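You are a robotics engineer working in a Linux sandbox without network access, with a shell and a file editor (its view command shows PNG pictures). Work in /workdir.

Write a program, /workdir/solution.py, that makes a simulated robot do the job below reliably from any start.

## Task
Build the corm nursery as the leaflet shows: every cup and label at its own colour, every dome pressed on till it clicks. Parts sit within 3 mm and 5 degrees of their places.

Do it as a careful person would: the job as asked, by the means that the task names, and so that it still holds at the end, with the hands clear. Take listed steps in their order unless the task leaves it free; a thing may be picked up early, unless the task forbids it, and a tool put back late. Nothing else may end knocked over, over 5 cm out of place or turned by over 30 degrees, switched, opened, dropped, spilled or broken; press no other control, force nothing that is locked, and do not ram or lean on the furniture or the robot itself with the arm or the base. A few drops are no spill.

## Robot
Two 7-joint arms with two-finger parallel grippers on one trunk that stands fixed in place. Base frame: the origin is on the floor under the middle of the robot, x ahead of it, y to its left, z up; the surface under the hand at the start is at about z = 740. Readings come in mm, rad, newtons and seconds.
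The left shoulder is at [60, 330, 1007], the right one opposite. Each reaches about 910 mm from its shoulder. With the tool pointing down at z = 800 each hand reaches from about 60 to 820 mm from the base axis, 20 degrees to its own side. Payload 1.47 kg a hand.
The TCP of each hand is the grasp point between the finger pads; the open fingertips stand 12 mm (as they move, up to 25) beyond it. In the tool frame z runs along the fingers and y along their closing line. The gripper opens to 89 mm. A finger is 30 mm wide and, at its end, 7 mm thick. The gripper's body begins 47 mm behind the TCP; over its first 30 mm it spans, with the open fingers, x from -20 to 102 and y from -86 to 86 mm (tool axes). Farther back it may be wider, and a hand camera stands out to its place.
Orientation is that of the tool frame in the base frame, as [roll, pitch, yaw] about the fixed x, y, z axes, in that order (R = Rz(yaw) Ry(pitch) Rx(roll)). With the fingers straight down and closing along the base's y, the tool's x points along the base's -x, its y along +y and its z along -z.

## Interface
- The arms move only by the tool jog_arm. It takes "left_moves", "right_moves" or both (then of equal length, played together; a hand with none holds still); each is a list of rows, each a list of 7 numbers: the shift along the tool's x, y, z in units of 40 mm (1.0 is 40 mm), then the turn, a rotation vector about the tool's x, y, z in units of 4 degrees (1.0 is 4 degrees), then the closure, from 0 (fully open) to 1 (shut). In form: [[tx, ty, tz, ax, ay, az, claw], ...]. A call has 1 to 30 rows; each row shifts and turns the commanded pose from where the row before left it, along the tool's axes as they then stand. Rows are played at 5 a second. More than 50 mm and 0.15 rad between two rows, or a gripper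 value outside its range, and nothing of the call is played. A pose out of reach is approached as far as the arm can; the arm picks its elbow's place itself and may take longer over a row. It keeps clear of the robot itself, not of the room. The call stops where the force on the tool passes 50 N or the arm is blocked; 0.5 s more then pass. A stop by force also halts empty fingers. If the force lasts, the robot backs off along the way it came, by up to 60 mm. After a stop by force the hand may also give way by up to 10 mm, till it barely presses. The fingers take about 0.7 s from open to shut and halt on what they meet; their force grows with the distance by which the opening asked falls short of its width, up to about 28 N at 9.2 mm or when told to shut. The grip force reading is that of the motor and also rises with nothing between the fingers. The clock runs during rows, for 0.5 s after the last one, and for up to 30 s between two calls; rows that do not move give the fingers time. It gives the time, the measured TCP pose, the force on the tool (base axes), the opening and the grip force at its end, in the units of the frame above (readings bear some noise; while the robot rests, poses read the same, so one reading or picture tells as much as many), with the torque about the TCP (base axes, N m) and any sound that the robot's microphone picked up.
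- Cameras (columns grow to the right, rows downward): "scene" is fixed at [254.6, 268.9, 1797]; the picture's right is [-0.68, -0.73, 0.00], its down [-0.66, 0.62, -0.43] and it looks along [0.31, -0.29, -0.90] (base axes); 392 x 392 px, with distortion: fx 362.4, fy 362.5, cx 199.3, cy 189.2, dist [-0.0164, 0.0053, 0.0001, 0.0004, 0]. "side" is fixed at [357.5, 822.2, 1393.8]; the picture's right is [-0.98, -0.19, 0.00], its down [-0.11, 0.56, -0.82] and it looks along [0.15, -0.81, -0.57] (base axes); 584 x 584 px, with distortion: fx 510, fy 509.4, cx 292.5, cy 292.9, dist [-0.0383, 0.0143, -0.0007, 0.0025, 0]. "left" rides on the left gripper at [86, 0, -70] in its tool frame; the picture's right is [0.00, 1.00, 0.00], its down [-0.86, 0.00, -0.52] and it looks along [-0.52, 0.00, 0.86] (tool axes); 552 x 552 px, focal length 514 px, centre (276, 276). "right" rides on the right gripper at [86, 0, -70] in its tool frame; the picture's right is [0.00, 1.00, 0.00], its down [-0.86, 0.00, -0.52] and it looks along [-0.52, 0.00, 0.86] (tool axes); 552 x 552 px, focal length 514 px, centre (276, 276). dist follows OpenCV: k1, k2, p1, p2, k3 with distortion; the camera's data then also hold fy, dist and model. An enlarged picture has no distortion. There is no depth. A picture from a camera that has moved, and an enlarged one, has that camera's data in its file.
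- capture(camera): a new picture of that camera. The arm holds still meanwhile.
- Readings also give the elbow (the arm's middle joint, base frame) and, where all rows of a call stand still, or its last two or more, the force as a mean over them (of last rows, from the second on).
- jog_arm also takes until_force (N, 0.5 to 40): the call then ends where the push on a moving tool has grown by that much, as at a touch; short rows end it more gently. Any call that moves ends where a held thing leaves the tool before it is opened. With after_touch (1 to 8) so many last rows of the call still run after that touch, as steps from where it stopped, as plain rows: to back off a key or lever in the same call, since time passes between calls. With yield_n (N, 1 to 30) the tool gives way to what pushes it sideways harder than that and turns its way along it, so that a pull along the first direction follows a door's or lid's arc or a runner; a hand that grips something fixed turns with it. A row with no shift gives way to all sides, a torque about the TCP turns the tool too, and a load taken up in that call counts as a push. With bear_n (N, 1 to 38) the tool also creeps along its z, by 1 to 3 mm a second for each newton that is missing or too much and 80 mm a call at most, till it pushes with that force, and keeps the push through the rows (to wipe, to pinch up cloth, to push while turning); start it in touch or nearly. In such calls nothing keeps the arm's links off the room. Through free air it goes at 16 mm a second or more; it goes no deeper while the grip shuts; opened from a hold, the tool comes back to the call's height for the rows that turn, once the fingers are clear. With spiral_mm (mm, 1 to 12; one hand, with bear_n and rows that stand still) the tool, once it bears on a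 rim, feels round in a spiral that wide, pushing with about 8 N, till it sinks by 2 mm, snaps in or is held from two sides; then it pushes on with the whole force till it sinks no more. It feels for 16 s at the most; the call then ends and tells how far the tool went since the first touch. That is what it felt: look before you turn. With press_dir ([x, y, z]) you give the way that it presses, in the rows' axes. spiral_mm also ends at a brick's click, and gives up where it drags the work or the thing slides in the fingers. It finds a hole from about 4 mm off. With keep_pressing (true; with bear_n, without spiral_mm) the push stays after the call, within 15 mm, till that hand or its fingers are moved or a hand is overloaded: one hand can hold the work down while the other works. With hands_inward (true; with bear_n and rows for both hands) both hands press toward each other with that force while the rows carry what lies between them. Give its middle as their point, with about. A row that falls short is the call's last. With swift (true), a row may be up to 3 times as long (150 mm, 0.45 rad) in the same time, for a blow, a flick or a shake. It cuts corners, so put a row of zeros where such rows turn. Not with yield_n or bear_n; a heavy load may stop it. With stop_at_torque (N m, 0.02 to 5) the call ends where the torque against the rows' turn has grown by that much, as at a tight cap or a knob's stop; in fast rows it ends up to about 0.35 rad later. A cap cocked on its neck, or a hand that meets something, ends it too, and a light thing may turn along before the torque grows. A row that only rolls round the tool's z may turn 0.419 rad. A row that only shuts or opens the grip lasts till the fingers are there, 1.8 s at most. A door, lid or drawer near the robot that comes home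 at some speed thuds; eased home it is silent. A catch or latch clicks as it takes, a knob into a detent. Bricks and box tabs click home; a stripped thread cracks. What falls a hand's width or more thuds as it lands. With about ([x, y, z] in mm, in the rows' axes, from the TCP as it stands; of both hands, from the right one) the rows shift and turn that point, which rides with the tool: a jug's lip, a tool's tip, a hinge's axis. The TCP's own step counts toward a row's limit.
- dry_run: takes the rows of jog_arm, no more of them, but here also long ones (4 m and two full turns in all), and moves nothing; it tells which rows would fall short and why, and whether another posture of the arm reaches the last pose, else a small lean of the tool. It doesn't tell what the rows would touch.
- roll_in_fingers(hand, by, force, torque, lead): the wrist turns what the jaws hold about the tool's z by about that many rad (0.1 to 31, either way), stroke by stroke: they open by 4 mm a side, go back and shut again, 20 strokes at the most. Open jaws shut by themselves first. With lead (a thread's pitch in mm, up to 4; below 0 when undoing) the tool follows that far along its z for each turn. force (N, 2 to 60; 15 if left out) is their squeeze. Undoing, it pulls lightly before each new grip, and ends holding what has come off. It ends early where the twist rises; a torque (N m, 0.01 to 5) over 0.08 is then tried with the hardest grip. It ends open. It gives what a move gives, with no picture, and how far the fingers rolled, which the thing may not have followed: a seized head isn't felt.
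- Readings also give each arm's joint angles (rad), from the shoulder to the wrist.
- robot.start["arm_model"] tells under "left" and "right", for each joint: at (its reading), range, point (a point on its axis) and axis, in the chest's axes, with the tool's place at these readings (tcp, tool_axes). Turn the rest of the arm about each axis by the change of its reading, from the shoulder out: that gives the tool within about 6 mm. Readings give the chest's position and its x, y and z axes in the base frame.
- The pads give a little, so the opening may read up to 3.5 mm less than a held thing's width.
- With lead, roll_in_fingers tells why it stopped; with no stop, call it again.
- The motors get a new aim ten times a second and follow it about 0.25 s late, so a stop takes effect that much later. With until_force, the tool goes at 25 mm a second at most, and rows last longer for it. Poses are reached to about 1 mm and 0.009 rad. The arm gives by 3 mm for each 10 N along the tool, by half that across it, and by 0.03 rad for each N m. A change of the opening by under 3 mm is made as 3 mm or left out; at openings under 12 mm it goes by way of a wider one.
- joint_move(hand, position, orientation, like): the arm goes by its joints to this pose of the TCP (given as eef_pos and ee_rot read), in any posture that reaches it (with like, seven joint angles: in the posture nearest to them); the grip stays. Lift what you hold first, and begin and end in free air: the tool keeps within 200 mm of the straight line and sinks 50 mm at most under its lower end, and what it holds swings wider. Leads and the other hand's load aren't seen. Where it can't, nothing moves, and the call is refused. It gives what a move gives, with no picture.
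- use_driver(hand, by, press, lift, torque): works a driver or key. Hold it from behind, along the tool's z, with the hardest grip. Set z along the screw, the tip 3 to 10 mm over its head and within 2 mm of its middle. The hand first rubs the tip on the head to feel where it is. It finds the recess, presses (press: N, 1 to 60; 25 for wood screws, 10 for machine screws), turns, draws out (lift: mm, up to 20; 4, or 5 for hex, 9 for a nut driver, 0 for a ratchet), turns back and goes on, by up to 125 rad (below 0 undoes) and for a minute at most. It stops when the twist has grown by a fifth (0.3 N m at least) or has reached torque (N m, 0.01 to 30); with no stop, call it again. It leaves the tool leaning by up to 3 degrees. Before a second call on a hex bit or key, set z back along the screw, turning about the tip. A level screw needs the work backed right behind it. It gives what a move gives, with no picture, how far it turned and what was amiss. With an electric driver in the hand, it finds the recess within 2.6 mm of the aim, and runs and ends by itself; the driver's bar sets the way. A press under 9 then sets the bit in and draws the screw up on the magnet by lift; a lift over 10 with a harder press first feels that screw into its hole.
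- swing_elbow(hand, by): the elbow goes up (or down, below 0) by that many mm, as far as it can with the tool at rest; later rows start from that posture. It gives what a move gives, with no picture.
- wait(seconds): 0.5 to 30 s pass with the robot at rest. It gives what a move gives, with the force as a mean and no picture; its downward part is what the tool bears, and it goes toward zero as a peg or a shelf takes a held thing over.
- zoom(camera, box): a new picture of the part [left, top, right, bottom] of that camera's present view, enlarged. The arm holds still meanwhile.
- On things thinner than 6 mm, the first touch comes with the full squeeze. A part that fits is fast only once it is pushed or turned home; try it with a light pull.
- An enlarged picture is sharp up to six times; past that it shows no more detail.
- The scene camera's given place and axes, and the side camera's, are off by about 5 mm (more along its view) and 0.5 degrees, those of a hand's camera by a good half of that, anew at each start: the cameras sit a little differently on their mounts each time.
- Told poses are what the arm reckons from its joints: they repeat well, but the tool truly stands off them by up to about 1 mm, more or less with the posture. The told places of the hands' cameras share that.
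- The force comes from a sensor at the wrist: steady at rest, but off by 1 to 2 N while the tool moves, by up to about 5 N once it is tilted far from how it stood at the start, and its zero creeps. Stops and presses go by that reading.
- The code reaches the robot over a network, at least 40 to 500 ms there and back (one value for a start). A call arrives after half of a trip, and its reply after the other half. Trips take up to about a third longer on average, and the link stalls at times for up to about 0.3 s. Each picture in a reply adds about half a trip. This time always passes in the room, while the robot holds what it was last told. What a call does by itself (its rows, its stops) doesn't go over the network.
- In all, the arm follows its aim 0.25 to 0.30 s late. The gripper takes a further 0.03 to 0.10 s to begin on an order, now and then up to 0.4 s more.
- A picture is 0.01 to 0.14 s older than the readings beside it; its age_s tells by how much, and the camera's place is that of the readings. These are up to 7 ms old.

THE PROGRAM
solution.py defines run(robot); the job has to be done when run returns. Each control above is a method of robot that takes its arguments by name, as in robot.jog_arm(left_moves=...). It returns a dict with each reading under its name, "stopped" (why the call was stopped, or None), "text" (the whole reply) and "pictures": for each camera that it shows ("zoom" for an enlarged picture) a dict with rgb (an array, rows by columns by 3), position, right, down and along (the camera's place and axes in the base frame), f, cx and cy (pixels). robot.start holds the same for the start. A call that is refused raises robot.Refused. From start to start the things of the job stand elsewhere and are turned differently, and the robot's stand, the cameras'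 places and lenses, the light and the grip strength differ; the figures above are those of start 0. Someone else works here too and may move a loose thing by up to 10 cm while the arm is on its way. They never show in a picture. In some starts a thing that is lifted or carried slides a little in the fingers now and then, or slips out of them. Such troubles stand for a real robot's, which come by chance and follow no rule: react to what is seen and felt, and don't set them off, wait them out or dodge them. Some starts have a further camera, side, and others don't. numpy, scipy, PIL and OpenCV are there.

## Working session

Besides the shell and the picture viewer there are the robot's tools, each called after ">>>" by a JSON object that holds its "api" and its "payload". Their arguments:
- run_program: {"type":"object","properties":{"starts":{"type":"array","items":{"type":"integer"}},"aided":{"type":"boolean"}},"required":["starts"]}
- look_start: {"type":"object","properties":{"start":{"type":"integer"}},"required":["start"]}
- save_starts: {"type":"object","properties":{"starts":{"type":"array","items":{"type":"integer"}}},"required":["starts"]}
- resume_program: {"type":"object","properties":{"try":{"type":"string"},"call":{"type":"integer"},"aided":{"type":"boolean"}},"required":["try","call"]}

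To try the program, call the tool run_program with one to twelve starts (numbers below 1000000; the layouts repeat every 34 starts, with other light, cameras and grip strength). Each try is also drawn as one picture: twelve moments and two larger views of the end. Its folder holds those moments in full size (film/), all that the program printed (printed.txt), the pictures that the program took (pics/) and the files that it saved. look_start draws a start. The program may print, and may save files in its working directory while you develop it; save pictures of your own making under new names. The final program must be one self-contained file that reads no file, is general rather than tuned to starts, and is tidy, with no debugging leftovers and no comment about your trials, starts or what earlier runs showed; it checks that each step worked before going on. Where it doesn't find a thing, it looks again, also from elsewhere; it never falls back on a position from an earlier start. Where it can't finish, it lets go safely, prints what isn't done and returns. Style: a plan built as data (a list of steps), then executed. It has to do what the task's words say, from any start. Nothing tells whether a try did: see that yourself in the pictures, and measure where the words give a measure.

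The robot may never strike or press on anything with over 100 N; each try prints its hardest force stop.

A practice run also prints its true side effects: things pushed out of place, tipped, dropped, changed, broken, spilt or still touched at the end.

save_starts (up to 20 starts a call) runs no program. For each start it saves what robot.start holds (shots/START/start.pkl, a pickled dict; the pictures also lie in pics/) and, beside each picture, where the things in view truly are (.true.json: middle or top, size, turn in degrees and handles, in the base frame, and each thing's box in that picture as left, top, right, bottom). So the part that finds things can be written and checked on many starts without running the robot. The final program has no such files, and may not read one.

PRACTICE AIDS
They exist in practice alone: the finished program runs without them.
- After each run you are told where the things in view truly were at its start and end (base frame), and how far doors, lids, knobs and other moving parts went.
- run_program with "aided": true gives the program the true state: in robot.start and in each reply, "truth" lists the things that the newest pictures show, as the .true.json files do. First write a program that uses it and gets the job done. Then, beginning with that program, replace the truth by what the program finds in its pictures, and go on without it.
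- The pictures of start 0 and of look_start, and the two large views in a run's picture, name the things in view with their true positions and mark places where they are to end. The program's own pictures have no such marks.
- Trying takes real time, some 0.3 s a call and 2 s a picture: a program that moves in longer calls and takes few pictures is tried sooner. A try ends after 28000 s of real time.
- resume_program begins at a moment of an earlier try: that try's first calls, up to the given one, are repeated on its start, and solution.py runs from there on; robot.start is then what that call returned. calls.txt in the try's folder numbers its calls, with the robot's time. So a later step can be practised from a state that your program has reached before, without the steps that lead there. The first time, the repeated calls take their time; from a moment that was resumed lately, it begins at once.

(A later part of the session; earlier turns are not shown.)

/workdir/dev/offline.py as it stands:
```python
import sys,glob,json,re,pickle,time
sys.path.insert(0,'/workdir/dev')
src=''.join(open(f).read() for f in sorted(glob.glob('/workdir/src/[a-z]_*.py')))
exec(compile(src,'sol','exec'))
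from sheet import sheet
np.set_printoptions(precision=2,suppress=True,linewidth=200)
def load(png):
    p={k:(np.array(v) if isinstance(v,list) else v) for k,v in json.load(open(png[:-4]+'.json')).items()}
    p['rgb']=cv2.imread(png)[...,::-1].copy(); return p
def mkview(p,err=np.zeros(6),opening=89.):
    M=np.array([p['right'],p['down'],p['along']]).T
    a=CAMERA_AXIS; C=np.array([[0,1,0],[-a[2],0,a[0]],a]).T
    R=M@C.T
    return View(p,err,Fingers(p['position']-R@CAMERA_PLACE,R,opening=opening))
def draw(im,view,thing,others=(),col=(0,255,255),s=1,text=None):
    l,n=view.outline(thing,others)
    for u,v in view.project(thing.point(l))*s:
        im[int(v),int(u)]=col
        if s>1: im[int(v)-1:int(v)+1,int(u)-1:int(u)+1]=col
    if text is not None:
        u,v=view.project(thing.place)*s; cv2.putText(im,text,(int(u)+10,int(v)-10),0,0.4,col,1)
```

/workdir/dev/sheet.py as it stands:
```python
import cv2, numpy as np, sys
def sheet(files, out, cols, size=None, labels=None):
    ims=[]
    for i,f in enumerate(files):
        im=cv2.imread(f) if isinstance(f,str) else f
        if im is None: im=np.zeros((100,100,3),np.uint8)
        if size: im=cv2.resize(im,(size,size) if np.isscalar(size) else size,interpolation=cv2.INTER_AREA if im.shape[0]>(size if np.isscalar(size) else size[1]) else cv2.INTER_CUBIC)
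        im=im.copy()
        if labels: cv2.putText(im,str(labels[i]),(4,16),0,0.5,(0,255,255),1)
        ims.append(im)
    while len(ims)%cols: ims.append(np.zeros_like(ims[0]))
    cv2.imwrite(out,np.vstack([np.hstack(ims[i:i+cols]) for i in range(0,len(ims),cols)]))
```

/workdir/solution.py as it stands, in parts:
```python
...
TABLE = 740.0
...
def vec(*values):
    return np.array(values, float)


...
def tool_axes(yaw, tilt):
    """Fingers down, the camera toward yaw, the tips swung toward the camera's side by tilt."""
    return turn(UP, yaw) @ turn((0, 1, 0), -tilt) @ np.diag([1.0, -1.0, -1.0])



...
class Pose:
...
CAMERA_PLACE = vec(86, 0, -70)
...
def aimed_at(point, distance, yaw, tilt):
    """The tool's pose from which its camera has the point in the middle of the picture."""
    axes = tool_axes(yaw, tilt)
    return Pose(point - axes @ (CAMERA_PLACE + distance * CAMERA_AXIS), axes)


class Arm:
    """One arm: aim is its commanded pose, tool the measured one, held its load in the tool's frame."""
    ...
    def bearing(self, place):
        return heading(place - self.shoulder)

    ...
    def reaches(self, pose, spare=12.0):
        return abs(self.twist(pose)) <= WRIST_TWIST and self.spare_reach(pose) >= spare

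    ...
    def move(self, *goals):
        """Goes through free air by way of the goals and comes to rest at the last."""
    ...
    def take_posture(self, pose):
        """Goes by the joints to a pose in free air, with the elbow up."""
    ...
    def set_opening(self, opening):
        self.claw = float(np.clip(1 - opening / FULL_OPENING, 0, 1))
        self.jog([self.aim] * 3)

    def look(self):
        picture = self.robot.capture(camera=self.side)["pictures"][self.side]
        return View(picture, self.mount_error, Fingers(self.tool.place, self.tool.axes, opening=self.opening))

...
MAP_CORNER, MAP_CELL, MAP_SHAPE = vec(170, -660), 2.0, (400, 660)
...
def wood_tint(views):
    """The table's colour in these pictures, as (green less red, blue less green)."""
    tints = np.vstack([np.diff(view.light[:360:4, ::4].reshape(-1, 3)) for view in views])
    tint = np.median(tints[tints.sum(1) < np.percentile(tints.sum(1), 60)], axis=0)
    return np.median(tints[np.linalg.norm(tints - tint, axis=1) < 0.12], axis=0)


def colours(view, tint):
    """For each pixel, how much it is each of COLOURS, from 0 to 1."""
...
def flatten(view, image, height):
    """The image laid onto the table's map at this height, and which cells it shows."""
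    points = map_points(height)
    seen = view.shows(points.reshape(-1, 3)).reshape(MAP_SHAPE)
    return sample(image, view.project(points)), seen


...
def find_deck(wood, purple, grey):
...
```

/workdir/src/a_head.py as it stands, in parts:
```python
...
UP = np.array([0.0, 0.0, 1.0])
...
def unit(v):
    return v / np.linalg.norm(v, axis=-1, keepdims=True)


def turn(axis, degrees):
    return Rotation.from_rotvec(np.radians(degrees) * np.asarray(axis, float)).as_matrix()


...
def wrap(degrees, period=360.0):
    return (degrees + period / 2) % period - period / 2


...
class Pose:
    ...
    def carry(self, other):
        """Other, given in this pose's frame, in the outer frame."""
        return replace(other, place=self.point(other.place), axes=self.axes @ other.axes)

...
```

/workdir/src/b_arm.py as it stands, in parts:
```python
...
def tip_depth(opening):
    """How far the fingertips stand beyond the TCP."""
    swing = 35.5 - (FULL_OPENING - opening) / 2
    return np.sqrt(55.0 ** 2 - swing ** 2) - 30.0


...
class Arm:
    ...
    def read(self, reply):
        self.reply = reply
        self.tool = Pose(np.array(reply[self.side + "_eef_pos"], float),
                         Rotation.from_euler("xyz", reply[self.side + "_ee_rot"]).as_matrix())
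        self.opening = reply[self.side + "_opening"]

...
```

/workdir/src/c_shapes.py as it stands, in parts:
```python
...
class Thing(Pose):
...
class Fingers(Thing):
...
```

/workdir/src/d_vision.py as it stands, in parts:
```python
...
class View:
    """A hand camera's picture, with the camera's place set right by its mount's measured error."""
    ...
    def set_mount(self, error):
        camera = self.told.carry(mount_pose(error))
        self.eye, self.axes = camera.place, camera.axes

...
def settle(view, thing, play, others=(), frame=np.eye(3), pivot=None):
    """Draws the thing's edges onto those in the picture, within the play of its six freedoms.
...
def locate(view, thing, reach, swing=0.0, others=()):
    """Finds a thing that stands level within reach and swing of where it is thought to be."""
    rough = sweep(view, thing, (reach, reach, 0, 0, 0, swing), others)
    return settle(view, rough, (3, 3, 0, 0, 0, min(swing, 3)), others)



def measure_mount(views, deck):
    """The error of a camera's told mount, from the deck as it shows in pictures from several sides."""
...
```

>>> {"api": "run_program", "payload": {"starts": [61]}}

```text
start 61: the program ran to its end; ended at 90 s after 44 calls; force stops 0; side effects: none; picture: runs/012_start61/film.png
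truly, at the start (base frame, mm): nursery base middle [515.0, -121.0, 750.0], turned -27.0 degrees; deck leg middle [433.0, -371.0, 760.0], turned 46.0 degrees; deck leg middle [803.0, -471.0, 760.0], turned 112.0 degrees; deck leg middle [797.0, -293.0, 760.0], turned 9.0 degrees; deck leg middle [606.0, -492.0, 760.0], turned 49.0 degrees; cup deck middle [779.0, -100.0, 754.0], turned -89.0 degrees; white corm cup middle [496.0, 77.0, 776.0], turned -144.0 degrees; white corm cup middle [655.0, 187.0, 776.0], turned 130.0 degrees; white corm cup middle [775.0, 143.0, 776.0], turned 173.0 degrees; white name label middle [578.0, 315.0, 787.0], turned -96.0 degrees; purple corm cup middle [526.0, 183.0, 776.0], turned -135.0 degrees; purple corm cup middle [629.0, 105.0, 776.0], turned 167.0 degrees; purple corm cup middle [720.0, 294.0, 776.0], turned -96.0 degrees; purple name label middle [638.0, 309.0, 787.0], turned -96.0 degrees; clear dome middle [496.0, -329.0, 767.0], turned -93.0 degrees; clear dome middle [592.0, -317.0, 767.0], turned 85.0 degrees
truly, at the end (base frame, mm): nursery base middle [515.0, -121.0, 750.0], turned -27.0 degrees; deck leg middle [433.0, -371.0, 760.0], turned 46.0 degrees; deck leg middle [803.0, -471.0, 760.0], turned 112.0 degrees; deck leg middle [797.0, -293.0, 760.0], turned 9.0 degrees; deck leg middle [606.0, -492.0, 760.0], turned 49.0 degrees; cup deck middle [779.0, -100.0, 754.0], turned -89.0 degrees; white corm cup middle [496.0, 77.0, 776.0], turned -144.0 degrees; white corm cup middle [655.0, 187.0, 776.0], turned 130.0 degrees; white corm cup middle [775.0, 143.0, 776.0], turned 173.0 degrees; white name label middle [578.0, 315.0, 787.0], turned -96.0 degrees; purple corm cup middle [526.0, 183.0, 776.0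], turned -135.0 degrees; purple corm cup middle [629.0, 105.0, 776.0], turned 167.0 degrees; purple corm cup middle [720.0, 294.0, 776.0], turned -96.0 degrees; purple name label middle [638.0, 309.0, 787.0], turned -96.0 degrees; clear dome middle [496.0, -329.0, 767.0], turned -93.0 degrees; clear dome middle [592.0, -317.0, 767.0], turned 85.0 degrees
left [ 86.    -0.99 -70.4 ] [-0.5191, 0.0009, 0.8547] [-0.0002, 1.0, -0.0011] [0.702, -0.197, -0.227]
left [ 86.19   0.79 -70.35] [-0.5156, 0.0001, 0.8568] [-0.0005, 1.0, -0.0003] [-0.122, 0.134, -0.506]
right [ 85.9    1.05 -71.4 ] [-0.5182, 0.0018, 0.8553] [0.001, 1.0, -0.0014] [1.787, -0.833, -1.19]
right [ 85.91  -1.45 -71.11] [-0.5155, 0.0, 0.8569] [0.0013, 1.0, 0.0008] [-0.309, 0.131, -0.293]
left [ 86.81   0.63 -70.36] [-0.5164, -0.0001, 0.8564] [0.0001, 1.0, 0.0002] [0.108, -0.691, -0.068]
left [ 86.57   0.41 -70.21] [-0.5154, -0.0009, 0.8569] [0.0005, 1.0, 0.0013] [0.108, 0.099, -0.117]
left [ 86.48   0.31 -70.26] [-0.5153, -0.0012, 0.857] [0.0004, 1.0, 0.0016] [0.461, 0.34, 0.054]
left [ 86.51   0.51 -70.14] [-0.5157, -0.0017, 0.8567] [-0.0002, 1.0, 0.0018] [0.571, -0.298, 0.185]
right [ 87.18  -1.19 -71.3 ] [-0.5157, -0.0004, 0.8568] [0.0005, 1.0, 0.0007] [-0.065, -0.688, 0.042]
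right [ 86.7   -1.05 -70.92] [-0.5159, -0.0005, 0.8566] [-0.0001, 1.0, 0.0007] [-0.068, 0.105, 0.073]
right [ 87.34  -1.57 -71.02] [-0.5158, -0.0, 0.8567] [0.0002, 1.0, 0.0002] [0.337, 0.356, 0.225]
right [ 87.11  -1.54 -71.37] [-0.5145, 0.0, 0.8575] [0.0007, 1.0, 0.0004] [0.41, -0.302, 0.314]
[778. -96. 740.] -87.99999999999999 0.9255402684211731
left [ 87.12   0.25 -69.4 ] [-0.5177, -0.0025, 0.8556] [-0.0013, 1.0001, 0.002] [0.339, 1.045, -0.052]
left [ 86.66   0.47 -69.95] [-0.5166, -0.001, 0.8563] [-0.0002, 0.9999, 0.0011] [0.77, 1.051, -0.539]
left [ 86.55   0.85 -69.95] [-0.516, -0.0009, 0.8566] [0.0001, 1.0, 0.0011] [1.154, 1.241, -1.044]
left [ 86.53   0.08 -69.85] [-0.5157, -0.0023, 0.8568] [-0.0003, 1.0, 0.0024] [0.52, 0.653, 0.033]
right [ 86.52  -1.07 -71.52] [-0.5153, -0.0013, 0.8569] [-0.001, 1.0, 0.001] [0.67, 0.698, -0.197]
right [ 87.48  -1.54 -70.92] [-0.5168, 0.0007, 0.8562] [0.0012, 1.0, 0.0] [0.141, 0.84, 0.304]
right [ 88.12  -0.24 -70.11] [-0.5159, 0.0014, 0.8566] [0.0008, 1.0, -0.0012] [-0.51, 0.895, 0.902]
right [ 88.13  -1.1  -70.28] [-0.5157, -0.0005, 0.8567] [0.0001, 1.0, 0.0006] [-0.117, 0.536, 0.59]
```

```bash
cd /workdir; cat > dev/t_survey.py <<'EOF'

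import pickle
np.set_printoptions(precision=2,suppress=True,linewidth=200)
SPOTS=((470,330,21),(720,330,30),(710,50,30),(470,50,21))
LOG=[]
def lk(a,tag):
    v=a.look(); LOG.append(dict(side=a.side,tag=tag,picture=v.picture,tool=(a.tool.place,a.tool.axes),opening=a.opening,q=a.reply[a.side+'_joint angles'])); return v
def run(robot):
    arms=[Arm(robot,h) for h in('left','right')]
    for a in arms: a.take_posture(a.rest)
    V={}
    tot=np.zeros(MAP_SHAPE+(4,),np.float32); cnt=np.zeros(MAP_SHAPE,np.float32)
    for a in arms:
        V[a.side]=[]
        for x,y,t in SPOTS:
            ax=tool_axes(0,t); a.move(Pose(vec(x,a.sign*y,1250)-ax@CAMERA_PLACE,ax)); V[a.side].append(lk(a,'survey'))
        a.move(a.rest)
        tint=wood_tint(V[a.side])
        for v in V[a.side]:
            f,s=flatten(v,colours(v,tint),TABLE+6); tot+=f*s[...,None]; cnt+=s
    m=tot/np.maximum(cnt,1)[...,None]; w,g,p,gr=np.moveaxis(m,-1,0).copy()
    deck=find_deck(w,p,gr); print(deck.place,deck.yaw,deck.match)
    for a in arms:
        poses=[]
        for dy,t in((-50,40),(0,20),(50,40),(0,55)):
            while not a.reaches(aimed_at(deck.place,290,a.bearing(deck.place)+dy,t)): t+=2; dy*=0.97
            a.move(aimed_at(deck.place,290,a.bearing(deck.place)+dy,t)); lk(a,'deck')
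        a.move(Pose(vec(600,a.sign*300,1000),tool_axes(0,20)))
        for w in(89,50,16):
            a.set_opening(w); lk(a,'fingers')
        a.set_opening(89)
        a.move(a.rest)
    pickle.dump(LOG,open('log.pkl','wb'))
EOF
cat src/[a-z]_*.py dev/t_survey.py > solution.py
```

```text
(no output)
```

>>> {"api": "run_program", "payload": {"starts": [61,35,50,60,58,63]}}

```text
start 61: the program ran to its end; ended at 101 s after 54 calls; force stops 0; side effects: none; picture: runs/013_start61/film.png
truly, at the start (base frame, mm): nursery base middle [515.0, -121.0, 750.0], turned -27.0 degrees; deck leg middle [433.0, -371.0, 760.0], turned 46.0 degrees; deck leg middle [803.0, -471.0, 760.0], turned 112.0 degrees; deck leg middle [797.0, -293.0, 760.0], turned 9.0 degrees; deck leg middle [606.0, -492.0, 760.0], turned 49.0 degrees; cup deck middle [779.0, -100.0, 754.0], turned -89.0 degrees; white corm cup middle [496.0, 77.0, 776.0], turned -144.0 degrees; white corm cup middle [655.0, 187.0, 776.0], turned 130.0 degrees; white corm cup middle [775.0, 143.0, 776.0], turned 173.0 degrees; white name label middle [578.0, 315.0, 787.0], turned -96.0 degrees; purple corm cup middle [526.0, 183.0, 776.0], turned -135.0 degrees; purple corm cup middle [629.0, 105.0, 776.0], turned 167.0 degrees; purple corm cup middle [720.0, 294.0, 776.0], turned -96.0 degrees; purple name label middle [638.0, 309.0, 787.0], turned -96.0 degrees; clear dome middle [496.0, -329.0, 767.0], turned -93.0 degrees; clear dome middle [592.0, -317.0, 767.0], turned 85.0 degrees
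truly, at the end (base frame, mm): nursery base middle [515.0, -121.0, 750.0], turned -27.0 degrees; deck leg middle [433.0, -371.0, 760.0], turned 46.0 degrees; deck leg middle [803.0, -471.0, 760.0], turned 112.0 degrees; deck leg middle [797.0, -293.0, 760.0], turned 9.0 degrees; deck leg middle [606.0, -492.0, 760.0], turned 49.0 degrees; cup deck middle [779.0, -100.0, 754.0], turned -89.0 degrees; white corm cup middle [496.0, 77.0, 776.0], turned -144.0 degrees; white corm cup middle [655.0, 187.0, 776.0], turned 130.0 degrees; white corm cup middle [775.0, 143.0, 776.0], turned 173.0 degrees; white name label middle [578.0, 315.0, 787.0], turned -96.0 degrees; purple corm cup middle [526.0, 183.0, 776.0], turned -135.0 degrees; purple corm cup middle [629.0, 105.0, 776.0], turned 167.0 degrees; purple corm cup middle [720.0, 294.0, 776.0], turned -96.0 degrees; purple name label middle [638.0, 309.0, 787.0], turned -96.0 degrees; clear dome middle [496.0, -329.0, 767.0], turned -93.0 degrees; clear dome middle [592.0, -317.0, 767.0], turned 85.0 degrees
[778. -96. 740.] -87.99999999999999 0.9266037344932556

start 35: the program ran to its end; ended at 96 s after 54 calls; force stops 0; side effects: none; picture: runs/013_start35/film.png
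truly, at the start (base frame, mm): nursery base middle [514.0, 64.0, 750.0], turned 164.0 degrees; deck leg middle [523.0, -146.0, 760.0], turned 41.0 degrees; deck leg middle [478.0, -302.0, 760.0], turned -108.0 degrees; deck leg middle [790.0, -305.0, 760.0], turned 93.0 degrees; deck leg middle [673.0, -99.0, 760.0], turned 77.0 degrees; cup deck middle [772.0, 50.0, 754.0], turned -90.0 degrees; white corm cup middle [465.0, 261.0, 776.0], turned 101.0 degrees; white corm cup middle [725.0, 341.0, 776.0], turned -103.0 degrees; white corm cup middle [740.0, 250.0, 776.0], turned 179.0 degrees; white name label middle [602.0, 412.0, 787.0], turned -92.0 degrees; purple corm cup middle [558.0, 263.0, 776.0], turned -148.0 degrees; purple corm cup middle [663.0, 251.0, 776.0], turned -132.0 degrees; purple corm cup middle [841.0, 357.0, 776.0], turned 90.0 degrees; purple name label middle [662.0, 410.0, 787.0], turned -92.0 degrees; clear dome middle [582.0, -110.0, 767.0], turned 86.0 degrees; clear dome middle [617.0, -189.0, 767.0], turned 75.0 degrees
truly, at the end (base frame, mm): nursery base middle [514.0, 64.0, 750.0], turned 164.0 degrees; deck leg middle [523.0, -146.0, 760.0], turned 41.0 degrees; deck leg middle [478.0, -302.0, 760.0], turned -108.0 degrees; deck leg middle [790.0, -305.0, 760.0], turned 93.0 degrees; deck leg middle [673.0, -99.0, 760.0], turned 77.0 degrees; cup deck middle [772.0, 50.0, 754.0], turned -90.0 degrees; white corm cup middle [465.0, 261.0, 776.0], turned 101.0 degrees; white corm cup middle [725.0, 341.0, 776.0], turned -103.0 degrees; white corm cup middle [740.0, 250.0, 776.0], turned 179.0 degrees; white name label middle [602.0, 412.0, 787.0], turned -92.0 degrees; purple corm cup middle [558.0, 263.0, 776.0], turned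 -148.0 degrees; purple corm cup middle [663.0, 251.0, 776.0], turned -132.0 degrees; purple corm cup middle [841.0, 357.0, 776.0], turned 90.0 degrees; purple name label middle [662.0, 410.0, 787.0], turned -92.0 degrees; clear dome middle [582.0, -110.0, 767.0], turned 86.0 degrees; clear dome middle [617.0, -189.0, 767.0], turned 75.0 degrees
[772.  46. 740.] -87.99999999999999 0.8431357741355896

start 50: the program ran to its end; ended at 113 s after 54 calls; force stops 0; side effects: none; picture: runs/013_start50/film.png
truly, at the start (base frame, mm): nursery base middle [448.0, 85.0, 750.0], turned 58.0 degrees; deck leg middle [830.0, -145.0, 760.0], turned -128.0 degrees; deck leg middle [670.0, -307.0, 760.0], turned 176.0 degrees; deck leg middle [660.0, -265.0, 760.0], turned 39.0 degrees; deck leg middle [854.0, -269.0, 760.0], turned -88.0 degrees; cup deck middle [719.0, 66.0, 754.0], turned -86.0 degrees; white corm cup middle [446.0, 307.0, 776.0], turned -45.0 degrees; white corm cup middle [655.0, 371.0, 776.0], turned 140.0 degrees; white corm cup middle [756.0, 309.0, 776.0], turned 95.0 degrees; white name label middle [607.0, 447.0, 787.0], turned -71.0 degrees; purple corm cup middle [457.0, 426.0, 776.0], turned -16.0 degrees; purple corm cup middle [665.0, 275.0, 776.0], turned -156.0 degrees; purple corm cup middle [754.0, 434.0, 776.0], turned -168.0 degrees; purple name label middle [664.0, 466.0, 787.0], turned -71.0 degrees; clear dome middle [518.0, -125.0, 767.0], turned 101.0 degrees; clear dome middle [619.0, -140.0, 767.0], turned -17.0 degrees
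truly, at the end (base frame, mm): nursery base middle [448.0, 85.0, 750.0], turned 58.0 degrees; deck leg middle [830.0, -145.0, 760.0], turned -128.0 degrees; deck leg middle [670.0, -307.0, 760.0], turned 176.0 degrees; deck leg middle [660.0, -265.0, 760.0], turned 39.0 degrees; deck leg middle [854.0, -269.0, 760.0], turned -88.0 degrees; cup deck middle [719.0, 66.0, 754.0], turned -86.0 degrees; white corm cup middle [446.0, 307.0, 776.0], turned -45.0 degrees; white corm cup middle [655.0, 371.0, 776.0], turned 140.0 degrees; white corm cup middle [756.0, 309.0, 776.0], turned 95.0 degrees; white name label middle [607.0, 447.0, 787.0], turned -71.0 degrees; purple corm cup middle [457.0, 426.0, 776.0], turned -16.0 degrees; purple corm cup middle [665.0, 275.0, 776.0], turned -156.0 degrees; purple corm cup middle [754.0, 434.0, 776.0], turned -168.0 degrees; purple name label middle [664.0, 466.0, 787.0], turned -71.0 degrees; clear dome middle [518.0, -125.0, 767.0], turned 101.0 degrees; clear dome middle [619.0, -140.0, 767.0], turned -17.0 degrees
[722.  68. 740.] -87.99999999999999 0.8605031967163086

start 60: the program ran to its end; ended at 97 s after 54 calls; force stops 0; side effects: none; picture: runs/013_start60/film.png
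truly, at the start (base frame, mm): nursery base middle [481.0, 25.0, 750.0], turned -160.0 degrees; deck leg middle [494.0, -257.0, 760.0], turned -149.0 degrees; deck leg middle [744.0, -228.0, 760.0], turned -103.0 degrees; deck leg middle [873.0, -267.0, 760.0], turned -154.0 degrees; deck leg middle [443.0, -220.0, 760.0], turned 112.0 degrees; cup deck middle [722.0, 0.0, 754.0], turned -90.0 degrees; white corm cup middle [563.0, 192.0, 776.0], turned -27.0 degrees; white corm cup middle [668.0, 339.0, 776.0], turned -2.0 degrees; white corm cup middle [732.0, 255.0, 776.0], turned -20.0 degrees; white name label middle [439.0, 393.0, 787.0], turned -103.0 degrees; purple corm cup middle [485.0, 297.0, 776.0], turned -137.0 degrees; purple corm cup middle [595.0, 273.0, 776.0], turned -100.0 degrees; purple corm cup middle [827.0, 365.0, 776.0], turned -115.0 degrees; purple name label middle [498.0, 380.0, 787.0], turned -103.0 degrees; clear dome middle [363.0, -175.0, 767.0], turned 178.0 degrees; clear dome middle [580.0, -156.0, 767.0], turned -123.0 degrees
truly, at the end (base frame, mm): nursery base middle [481.0, 25.0, 750.0], turned -160.0 degrees; deck leg middle [494.0, -257.0, 760.0], turned -149.0 degrees; deck leg middle [744.0, -228.0, 760.0], turned -103.0 degrees; deck leg middle [873.0, -267.0, 760.0], turned -154.0 degrees; deck leg middle [443.0, -220.0, 760.0], turned 112.0 degrees; cup deck middle [722.0, 0.0, 754.0], turned -90.0 degrees; white corm cup middle [563.0, 192.0, 776.0], turned -27.0 degrees; white corm cup middle [668.0, 339.0, 776.0], turned -2.0 degrees; white corm cup middle [732.0, 255.0, 776.0], turned -20.0 degrees; white name label middle [439.0, 393.0, 787.0], turned -103.0 degrees; purple corm cup middle [485.0,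 297.0, 776.0], turned -137.0 degrees; purple corm cup middle [595.0, 273.0, 776.0], turned -100.0 degrees; purple corm cup middle [827.0, 365.0, 776.0], turned -115.0 degrees; purple name label middle [498.0, 380.0, 787.0], turned -103.0 degrees; clear dome middle [363.0, -175.0, 767.0], turned 178.0 degrees; clear dome middle [580.0, -156.0, 767.0], turned -123.0 degrees
[722.  -2. 740.] -87.99999999999999 0.8973891735076904

start 58: the program ran to its end; ended at 100 s after 54 calls; force stops 0; side effects: none; picture: runs/013_start58/film.png
truly, at the start (base frame, mm): nursery base middle [477.0, 135.0, 750.0], turned 179.0 degrees; deck leg middle [487.0, -187.0, 760.0], turned 66.0 degrees; deck leg middle [542.0, -247.0, 760.0], turned 163.0 degrees; deck leg middle [818.0, -269.0, 760.0], turned 78.0 degrees; deck leg middle [442.0, -311.0, 760.0], turned 70.0 degrees; cup deck middle [722.0, 100.0, 754.0], turned -90.0 degrees; white corm cup middle [461.0, 277.0, 776.0], turned -93.0 degrees; white corm cup middle [546.0, 344.0, 776.0], turned 105.0 degrees; white corm cup middle [757.0, 351.0, 776.0], turned 138.0 degrees; white name label middle [554.0, 492.0, 787.0], turned -84.0 degrees; purple corm cup middle [378.0, 304.0, 776.0], turned -119.0 degrees; purple corm cup middle [666.0, 322.0, 776.0], turned -62.0 degrees; purple corm cup middle [837.0, 385.0, 776.0], turned -2.0 degrees; purple name label middle [613.0, 498.0, 787.0], turned -84.0 degrees; clear dome middle [482.0, -79.0, 767.0], turned 169.0 degrees; clear dome middle [595.0, -38.0, 767.0], turned -6.0 degrees
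truly, at the end (base frame, mm): nursery base middle [477.0, 135.0, 750.0], turned 179.0 degrees; deck leg middle [487.0, -187.0, 760.0], turned 66.0 degrees; deck leg middle [542.0, -247.0, 760.0], turned 163.0 degrees; deck leg middle [818.0, -269.0, 760.0], turned 78.0 degrees; deck leg middle [442.0, -311.0, 760.0], turned 70.0 degrees; cup deck middle [722.0, 100.0, 754.0], turned -90.0 degrees; white corm cup middle [461.0, 277.0, 776.0], turned -93.0 degrees; white corm cup middle [546.0, 344.0, 776.0], turned 105.0 degrees; white corm cup middle [757.0, 351.0, 776.0], turned 138.0 degrees; white name label middle [554.0, 492.0, 787.0], turned -84.0 degrees; purple corm cup middle [378.0, 304.0, 776.0], turned -119.0 degrees; purple corm cup middle [666.0, 322.0, 776.0], turned -62.0 degrees; purple corm cup middle [837.0, 385.0, 776.0], turned -2.0 degrees; purple name label middle [613.0, 498.0, 787.0], turned -84.0 degrees; clear dome middle [482.0, -79.0, 767.0], turned 169.0 degrees; clear dome middle [595.0, -38.0, 767.0], turned -6.0 degrees
[722. 102. 740.] -91.99999999999999 0.888539731502533

start 63: the program ran to its end; ended at 102 s after 54 calls; force stops 0; side effects: none; picture: runs/013_start63/film.png
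truly, at the start (base frame, mm): nursery base middle [484.0, 85.0, 750.0], turned -17.0 degrees; deck leg middle [336.0, -230.0, 760.0], turned -63.0 degrees; deck leg middle [701.0, -93.0, 760.0], turned 9.0 degrees; deck leg middle [537.0, -176.0, 760.0], turned -4.0 degrees; deck leg middle [733.0, -157.0, 760.0], turned 30.0 degrees; cup deck middle [763.0, 83.0, 754.0], turned -94.0 degrees; white corm cup middle [484.0, 317.0, 776.0], turned 108.0 degrees; white corm cup middle [643.0, 394.0, 776.0], turned 104.0 degrees; white corm cup middle [685.0, 308.0, 776.0], turned 171.0 degrees; white name label middle [544.0, 479.0, 787.0], turned -74.0 degrees; purple corm cup middle [565.0, 406.0, 776.0], turned -167.0 degrees; purple corm cup middle [572.0, 285.0, 776.0], turned 114.0 degrees; purple corm cup middle [786.0, 323.0, 776.0], turned 172.0 degrees; purple name label middle [601.0, 495.0, 787.0], turned -74.0 degrees; clear dome middle [452.0, -114.0, 767.0], turned 53.0 degrees; clear dome middle [541.0, -89.0, 767.0], turned 79.0 degrees
truly, at the end (base frame, mm): nursery base middle [484.0, 85.0, 750.0], turned -17.0 degrees; deck leg middle [336.0, -230.0, 760.0], turned -63.0 degrees; deck leg middle [701.0, -93.0, 760.0], turned 9.0 degrees; deck leg middle [537.0, -176.0, 760.0], turned -4.0 degrees; deck leg middle [733.0, -157.0, 760.0], turned 30.0 degrees; cup deck middle [763.0, 83.0, 754.0], turned -94.0 degrees; white corm cup middle [484.0, 317.0, 776.0], turned 108.0 degrees; white corm cup middle [643.0, 394.0, 776.0], turned 104.0 degrees; white corm cup middle [685.0, 308.0, 776.0], turned 171.0 degrees; white name label middle [544.0, 479.0, 787.0], turned -74.0 degrees; purple corm cup middle [565.0, 406.0, 776.0], turned -167.0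 degrees; purple corm cup middle [572.0, 285.0, 776.0], turned 114.0 degrees; purple corm cup middle [786.0, 323.0, 776.0], turned 172.0 degrees; purple name label middle [601.0, 495.0, 787.0], turned -74.0 degrees; clear dome middle [452.0, -114.0, 767.0], turned 53.0 degrees; clear dome middle [541.0, -89.0, 767.0], turned 79.0 degrees
[762.  82. 740.] -96.00000000000001 0.8678349256515503
```

```bash
cd /workdir; cat >> dev/offline.py <<'EOF'
_a=unit(vec(-0.5172,0,0.8559)); NOMINAL=Pose(vec(86,0,-70.5),np.array([[0,1,0],[-_a[2],0,-0.5172],_a]).T)
def logview(e,own=False,err=np.zeros(6)):
    tool=Pose(*e['tool']); v=View(e['picture'],err,Fingers(tool.place,tool.axes,opening=e['opening'])); v.tool=tool
    if own: v.told=tool.carry(NOMINAL); v.set_mount(err)
    return v
EOF
cat > dev/t5.py <<'EOF'
exec(open('/workdir/dev/offline.py').read())
out=[]; res={}
TR={61:(779,-100,-89),35:(772,50,-90),50:(719,66,-86),60:(722,0,-90),58:(722,100,-90),63:(763,83,-94)}
for n,D in TR.items():
    L=pickle.load(open(f'runs/013_start{n}/log.pkl','rb'))
    for h in('left','right'):
      line=f'{n} {h:5}'
      for own in(False,True):
        V=[logview(e,own) for e in L if e['side']==h and e['tag']=='deck']
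        deck=Thing(vec(D[0]+2,D[1]-3,740),turn(UP,D[2]+2),'deck')
        e=measure_mount(V,deck); res[n,h,own]=e
        P=[]
        for v in V:
            v.set_mount(e); f=settle(v,locate(v,deck,5,3),(8,8,8,1.5,1.5,2)); P.append(np.r_[f.place-vec(D[0],D[1],740),wrap(f.yaw-D[2])])
        P=np.array(P); line+=f' | e {e} mean {P.mean(0)[:2]} sd {P.std(0)}'
      print(line)
pickle.dump(res,open('tmp/mounts.pkl','wb'))
L=pickle.load(open(f'runs/013_start35/log.pkl','rb'))
sheet([e['picture']['rgb'][...,::-1] for e in L if e['tag']=='fingers'],'tmp/a.png',3)
EOF
python3 dev/t5.py
```

```text
Traceback (most recent call last):
  File "/workdir/dev/t5.py", line 11, in <module>
    e=measure_mount(V,deck); res[n,h,own]=e
  File "sol", line 518, in measure_mount
  File "sol", line 454, in sweep
  File "sol", line 437, in outline
  File "sol", line 305, in edges
TypeError: 'str' object is not callable
```

View /workdir/tmp/a.png

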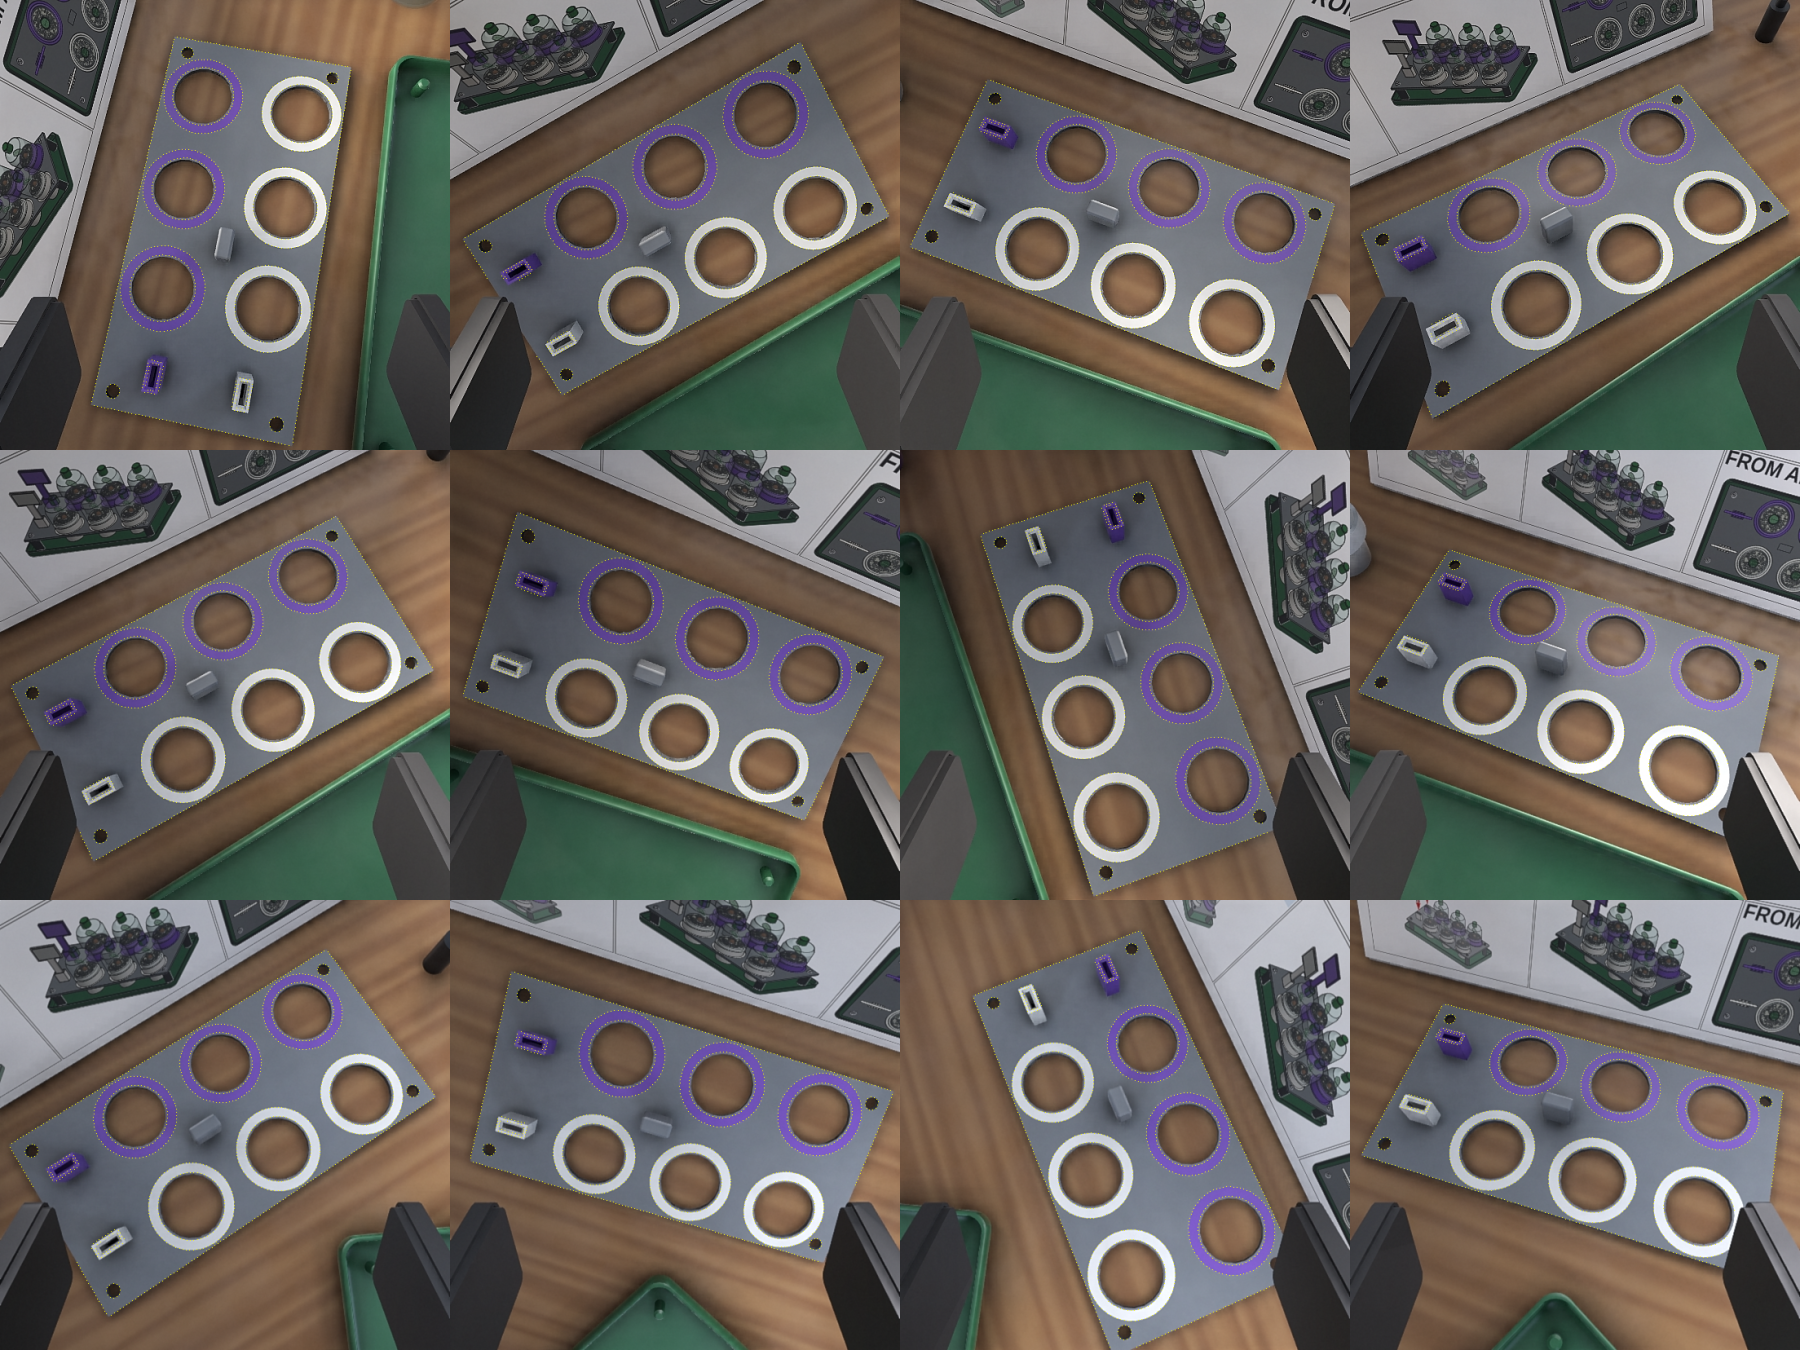

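```bash
cd /workdir; sed -i 's/line/txt/g' dev/t5.py; python3 dev/t5.py
```

```text
Traceback (most recent call last):
  File "/workdir/dev/t5.py", line 1, in <module>
    exec(open('/workdir/dev/offtxt.py').read())
         ~~~~^^^^^^^^^^^^^^^^^^^^^^^^^^
FileNotFoundError: [Errno 2] No such file or directory: '/workdir/dev/offtxt.py'
```

```bash
cd /workdir; sed -i 's/offtxt/offline/' dev/t5.py; python3 dev/t5.py
```

```text
61 left  | e [ 0.48  0.62 -6.22  0.01  0.3  -0.12] mean [ 0.84 -0.2 ] sd [0.09 0.1  0.06 0.01] | e [ 0.86  0.35 -6.18  0.06  0.22 -0.19] mean [0.1  0.19] sd [0.08 0.06 0.31 0.04]
61 right | e [ 0.26 -0.46 -3.85  0.01  0.1   0.04] mean [-0.11  2.35] sd [0.08 0.32 0.2  0.03] | e [ 0.43 -0.64 -4.98  0.11  0.09  0.01] mean [-0.79  0.67] sd [0.24 0.59 0.39 0.06]
35 left  | e [-3.3   2.04 -6.08  0.21 -0.03  0.03] mean [-0.96  1.02] sd [0.4  0.41 0.3  0.06] | e [-2.73  1.15 -6.13  0.15 -0.12 -0.01] mean [-0.31 -0.03] sd [0.43 0.18 0.26 0.03]
35 right | e [-0.57  0.89  2.35 -0.07 -0.11 -0.24] mean [ 1.03 -0.41] sd [0.26 0.3  0.21 0.02] | e [-0.36  0.32  1.42 -0.03 -0.18 -0.18] mean [0.45 0.4 ] sd [0.21 0.08 0.19 0.03]
50 left  | e [ 2.34  2.12  0.82 -0.14 -0.12 -0.01] mean [1.3  0.22] sd [0.11 0.16 0.22 0.04] | e [ 1.88  1.72  0.8  -0.18 -0.07 -0.01] mean [1.64 0.13] sd [0.17 0.23 0.17 0.02]
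50 right | e [-0.34  1.72  1.38  0.18  0.16  0.17] mean [ 0.09 -1.35] sd [0.41 0.18 0.25 0.05] | e [-0.22  0.77  0.75  0.11  0.16  0.13] mean [ 0.75 -0.09] sd [0.33 0.57 0.28 0.06]
60 left  | e [ 0.34  0.64  0.14  0.19 -0.17 -0.01] mean [0.75 0.32] sd [0.15 0.05 0.1  0.01] | e [ 0.36  0.23  0.16  0.19 -0.18 -0.01] mean [0.01 0.58] sd [0.19 0.09 0.19 0.03]
60 right | e [-0.55  1.6  -1.6  -0.12 -0.21  0.09] mean [-0.28  0.37] sd [0.39 0.18 0.35 0.01] | e [-0.71  1.08 -2.05 -0.07 -0.22  0.04] mean [-0.01  0.11] sd [0.12 0.4  0.41 0.05]
58 left  | e [ 1.89  1.96  6.77  0.16  0.03 -0.28] mean [0.03 0.36] sd [0.1  0.05 0.15 0.01] | e [ 1.81  1.25  6.81  0.1   0.04 -0.24] mean [-0.01  0.71] sd [0.09 0.1  0.19 0.05]
58 right | e [-1.31  0.49  2.13  0.28  0.11  0.02] mean [-1.32  1.75] sd [0.21 0.08 0.21 0.02] | e [-1.03 -0.32  1.47  0.28  0.07  0.14] mean [0.02 0.54] sd [0.1  0.19 0.17 0.08]
63 left  | e [-2.4  -2.08 -3.27  0.04  0.01 -0.07] mean [-0.5   0.57] sd [0.11 0.28 0.05 0.01] | e [-2.18 -2.64 -3.33  0.01  0.02 -0.04] mean [-1.06  0.75] sd [0.1  0.22 0.09 0.03]
63 right | e [-0.35  2.4  -0.19  0.12 -0.24 -0.01] mean [-0.95  1.17] sd [0.18 0.06 0.08 0.01] | e [-0.31  1.93 -0.82  0.14 -0.24  0.04] mean [-0.49  0.13] sd [0.26 0.37 0.2  0.04]
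```

View /workdir/tmp/a.png

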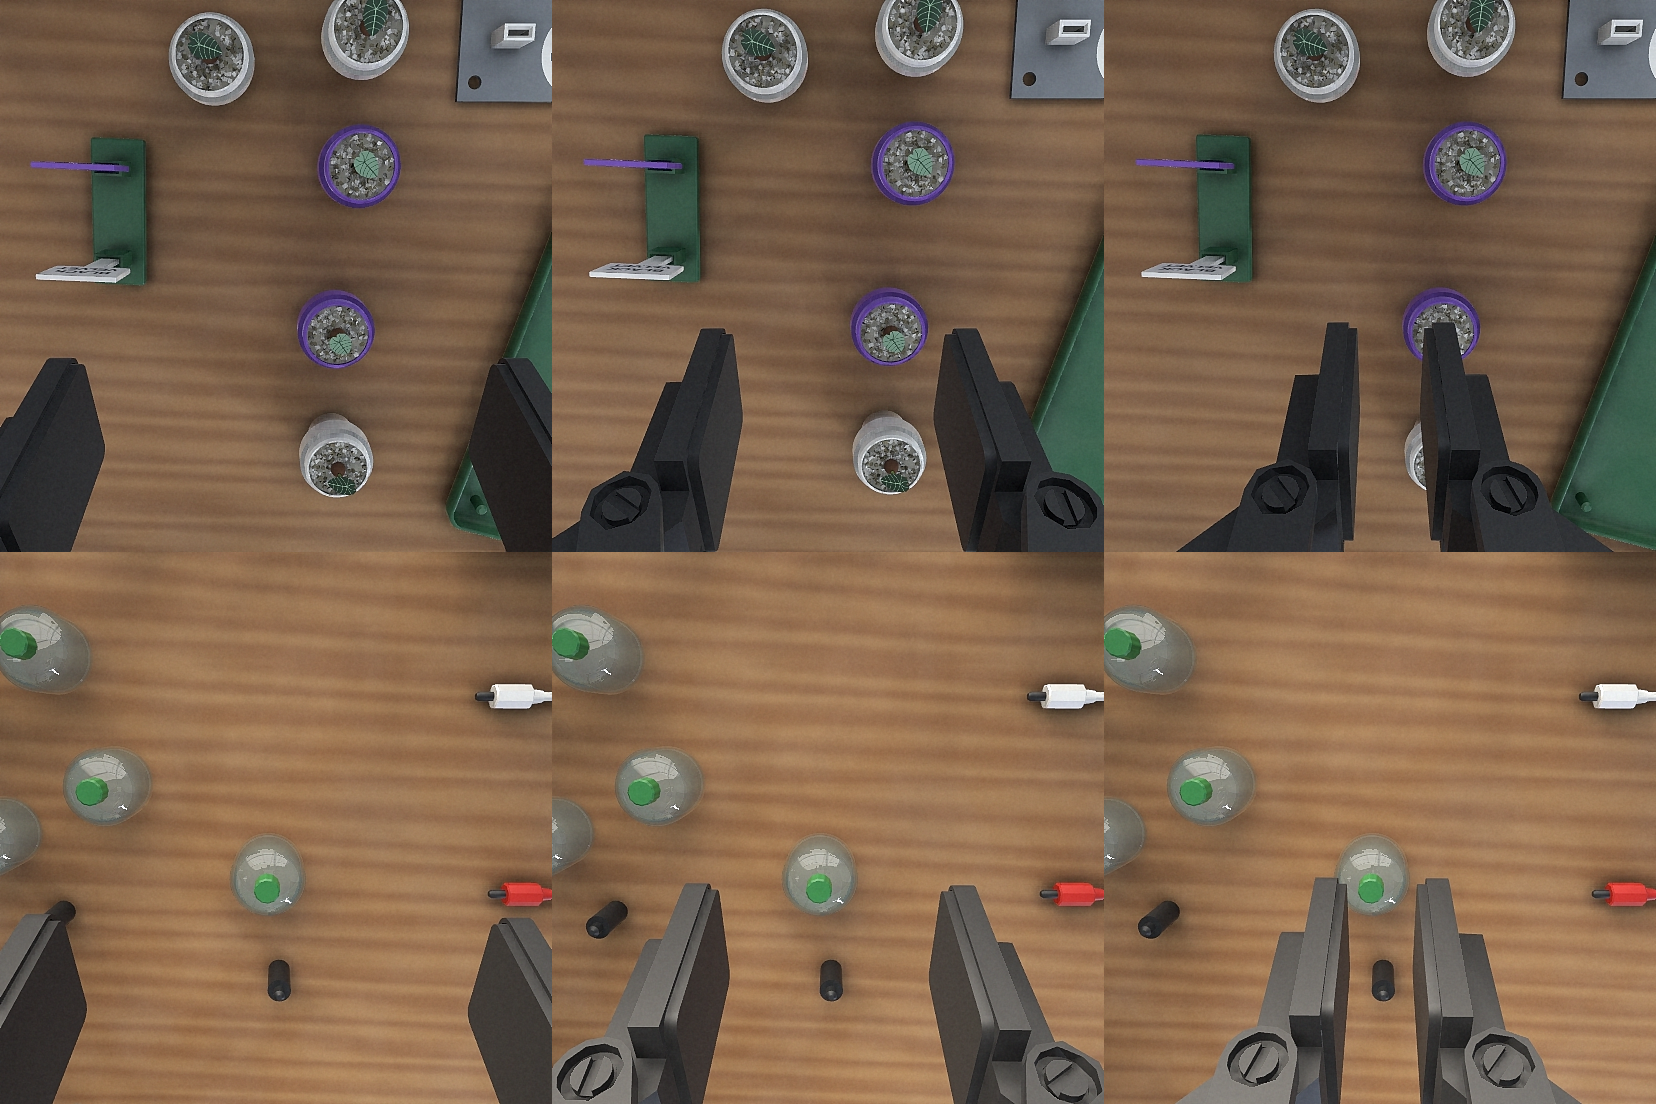

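```bash
cd /workdir; cat > dev/t6.py <<'EOF'
exec(open('/workdir/dev/offline.py').read())
res=pickle.load(open('tmp/mounts.pkl','rb'))
class Lines:
    def __init__(s,L): s.L=L
    def edges(s,eye,gap): return [line(vec(*a),vec(*b),gap) for a,b in s.L]
    def hides(s,p,e): return np.zeros(len(p),bool)
@dataclass(eq=False)
class FE(Thing):
    opening: float=89
    @property
    def shape(s):
        y,z=s.opening/2,tip_depth(s.opening); L=[]
        for k in(-1,1):
            L+=[((-12,k*y,z),(12,k*y,z)),((-15,k*y,z-3),(-15,k*y,z-30)),((15,k*(y+2),z),(15,k*(y+6),z)),((15,k*(y+7),z-1),(15,k*(y+7),z-12))]
        return [Lines(L)]
out=[]
for n in (61,35,50,60,58,63):
    L=pickle.load(open(f'runs/013_start{n}/log.pkl','rb'))
    for h in('left','right'):
        txt=f'{n} {h:5}'
        for e in [e for e in L if e['side']==h and e['tag']=='fingers']:
            v=logview(e,True,res[n,h,True]); v.fingers=Fingers(vec(0,0,0))
            f=FE(v.tool.place,v.tool.axes,opening=e['opening'])
            g=settle(v,f,(3,3,3,0,0,0),frame=v.tool.axes); g=settle(v,g,(3,3,3,0,0,0),frame=v.tool.axes)
            c=(g.place-f.place)@v.tool.axes; ray=unit(vec(-86,0,90)); side=vec(ray[2],0,-ray[0])
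            txt+=f' | {e["opening"]} y {c[1]:5.2f} across {c@side:5.2f} along {c@ray:5.2f} {g.match:.2f}'
            im=cv2.resize(v.picture['rgb'][...,::-1],None,fx=2,fy=2,interpolation=cv2.INTER_CUBIC); draw(im,v,f,s=2); out.append(im[600:])
        print(txt)
sheet([out[i] for i in(0,1,2,27,28,29)],'tmp/a.png',2)
EOF
python3 dev/t6.py
```

```text
61 left  | 88.7 y  0.01 across -0.83 along -1.71 0.88 | 50.0 y  0.01 across -0.54 along -1.28 0.95 | 16.0 y  0.01 across -0.10 along -1.12 0.97
61 right | 88.7 y -0.03 across -1.39 along -2.80 0.91 | 50.0 y -0.04 across -1.34 along -2.53 0.92 | 16.0 y -0.06 across -1.89 along -3.14 1.00
35 left  | 88.8 y -0.40 across -0.70 along -2.28 0.82 | 49.9 y -0.39 across -0.56 along -2.36 0.95 | 16.1 y -0.39 across -0.91 along -1.43 0.99
35 right | 88.8 y -0.27 across  0.07 along -0.82 0.92 | 49.9 y -0.32 across  0.13 along -0.80 0.94 | 16.1 y -0.36 across -0.30 along  0.42 0.98
50 left  | 88.9 y -0.15 across -0.04 along -0.37 0.85 | 49.9 y -0.14 across  0.09 along -0.65 0.95 | 16.1 y -0.15 across -0.23 along -0.09 1.00
50 right | 88.9 y -0.54 across -0.20 along -1.39 0.93 | 49.9 y -0.59 across -0.27 along -1.65 0.95 | 16.1 y -0.59 across -0.65 along -1.27 1.00
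60 left  | 88.8 y -0.04 across -0.52 along -1.21 0.93 | 50.0 y -0.04 across -0.47 along -1.07 0.92 | 16.0 y -0.02 across -1.14 along -1.67 0.98
60 right | 88.8 y  0.14 across -0.64 along -0.63 0.81 | 50.0 y  0.11 across -0.40 along -0.51 0.94 | 16.0 y  0.11 across -0.80 along -0.51 1.00
58 left  | 88.8 y -0.18 across -0.80 along -1.14 0.87 | 50.1 y -0.17 across -0.65 along -0.84 0.95 | 16.0 y -0.15 across -1.23 along -1.73 0.98
58 right | 88.8 y -0.51 across -0.12 along -1.36 0.83 | 50.1 y -0.60 across -0.36 along -0.83 0.97 | 16.0 y -0.62 across -0.97 along -1.88 0.99
63 left  | 88.9 y  0.26 across -1.08 along -1.77 0.88 | 50.2 y  0.29 across -1.07 along -1.10 0.95 | 16.0 y  0.25 across -1.47 along -2.35 0.99
63 right | 88.9 y -0.33 across -0.37 along -1.09 0.82 | 50.2 y -0.42 across -0.68 along -0.41 0.93 | 16.0 y -0.43 across -0.97 along -1.50 1.00
```

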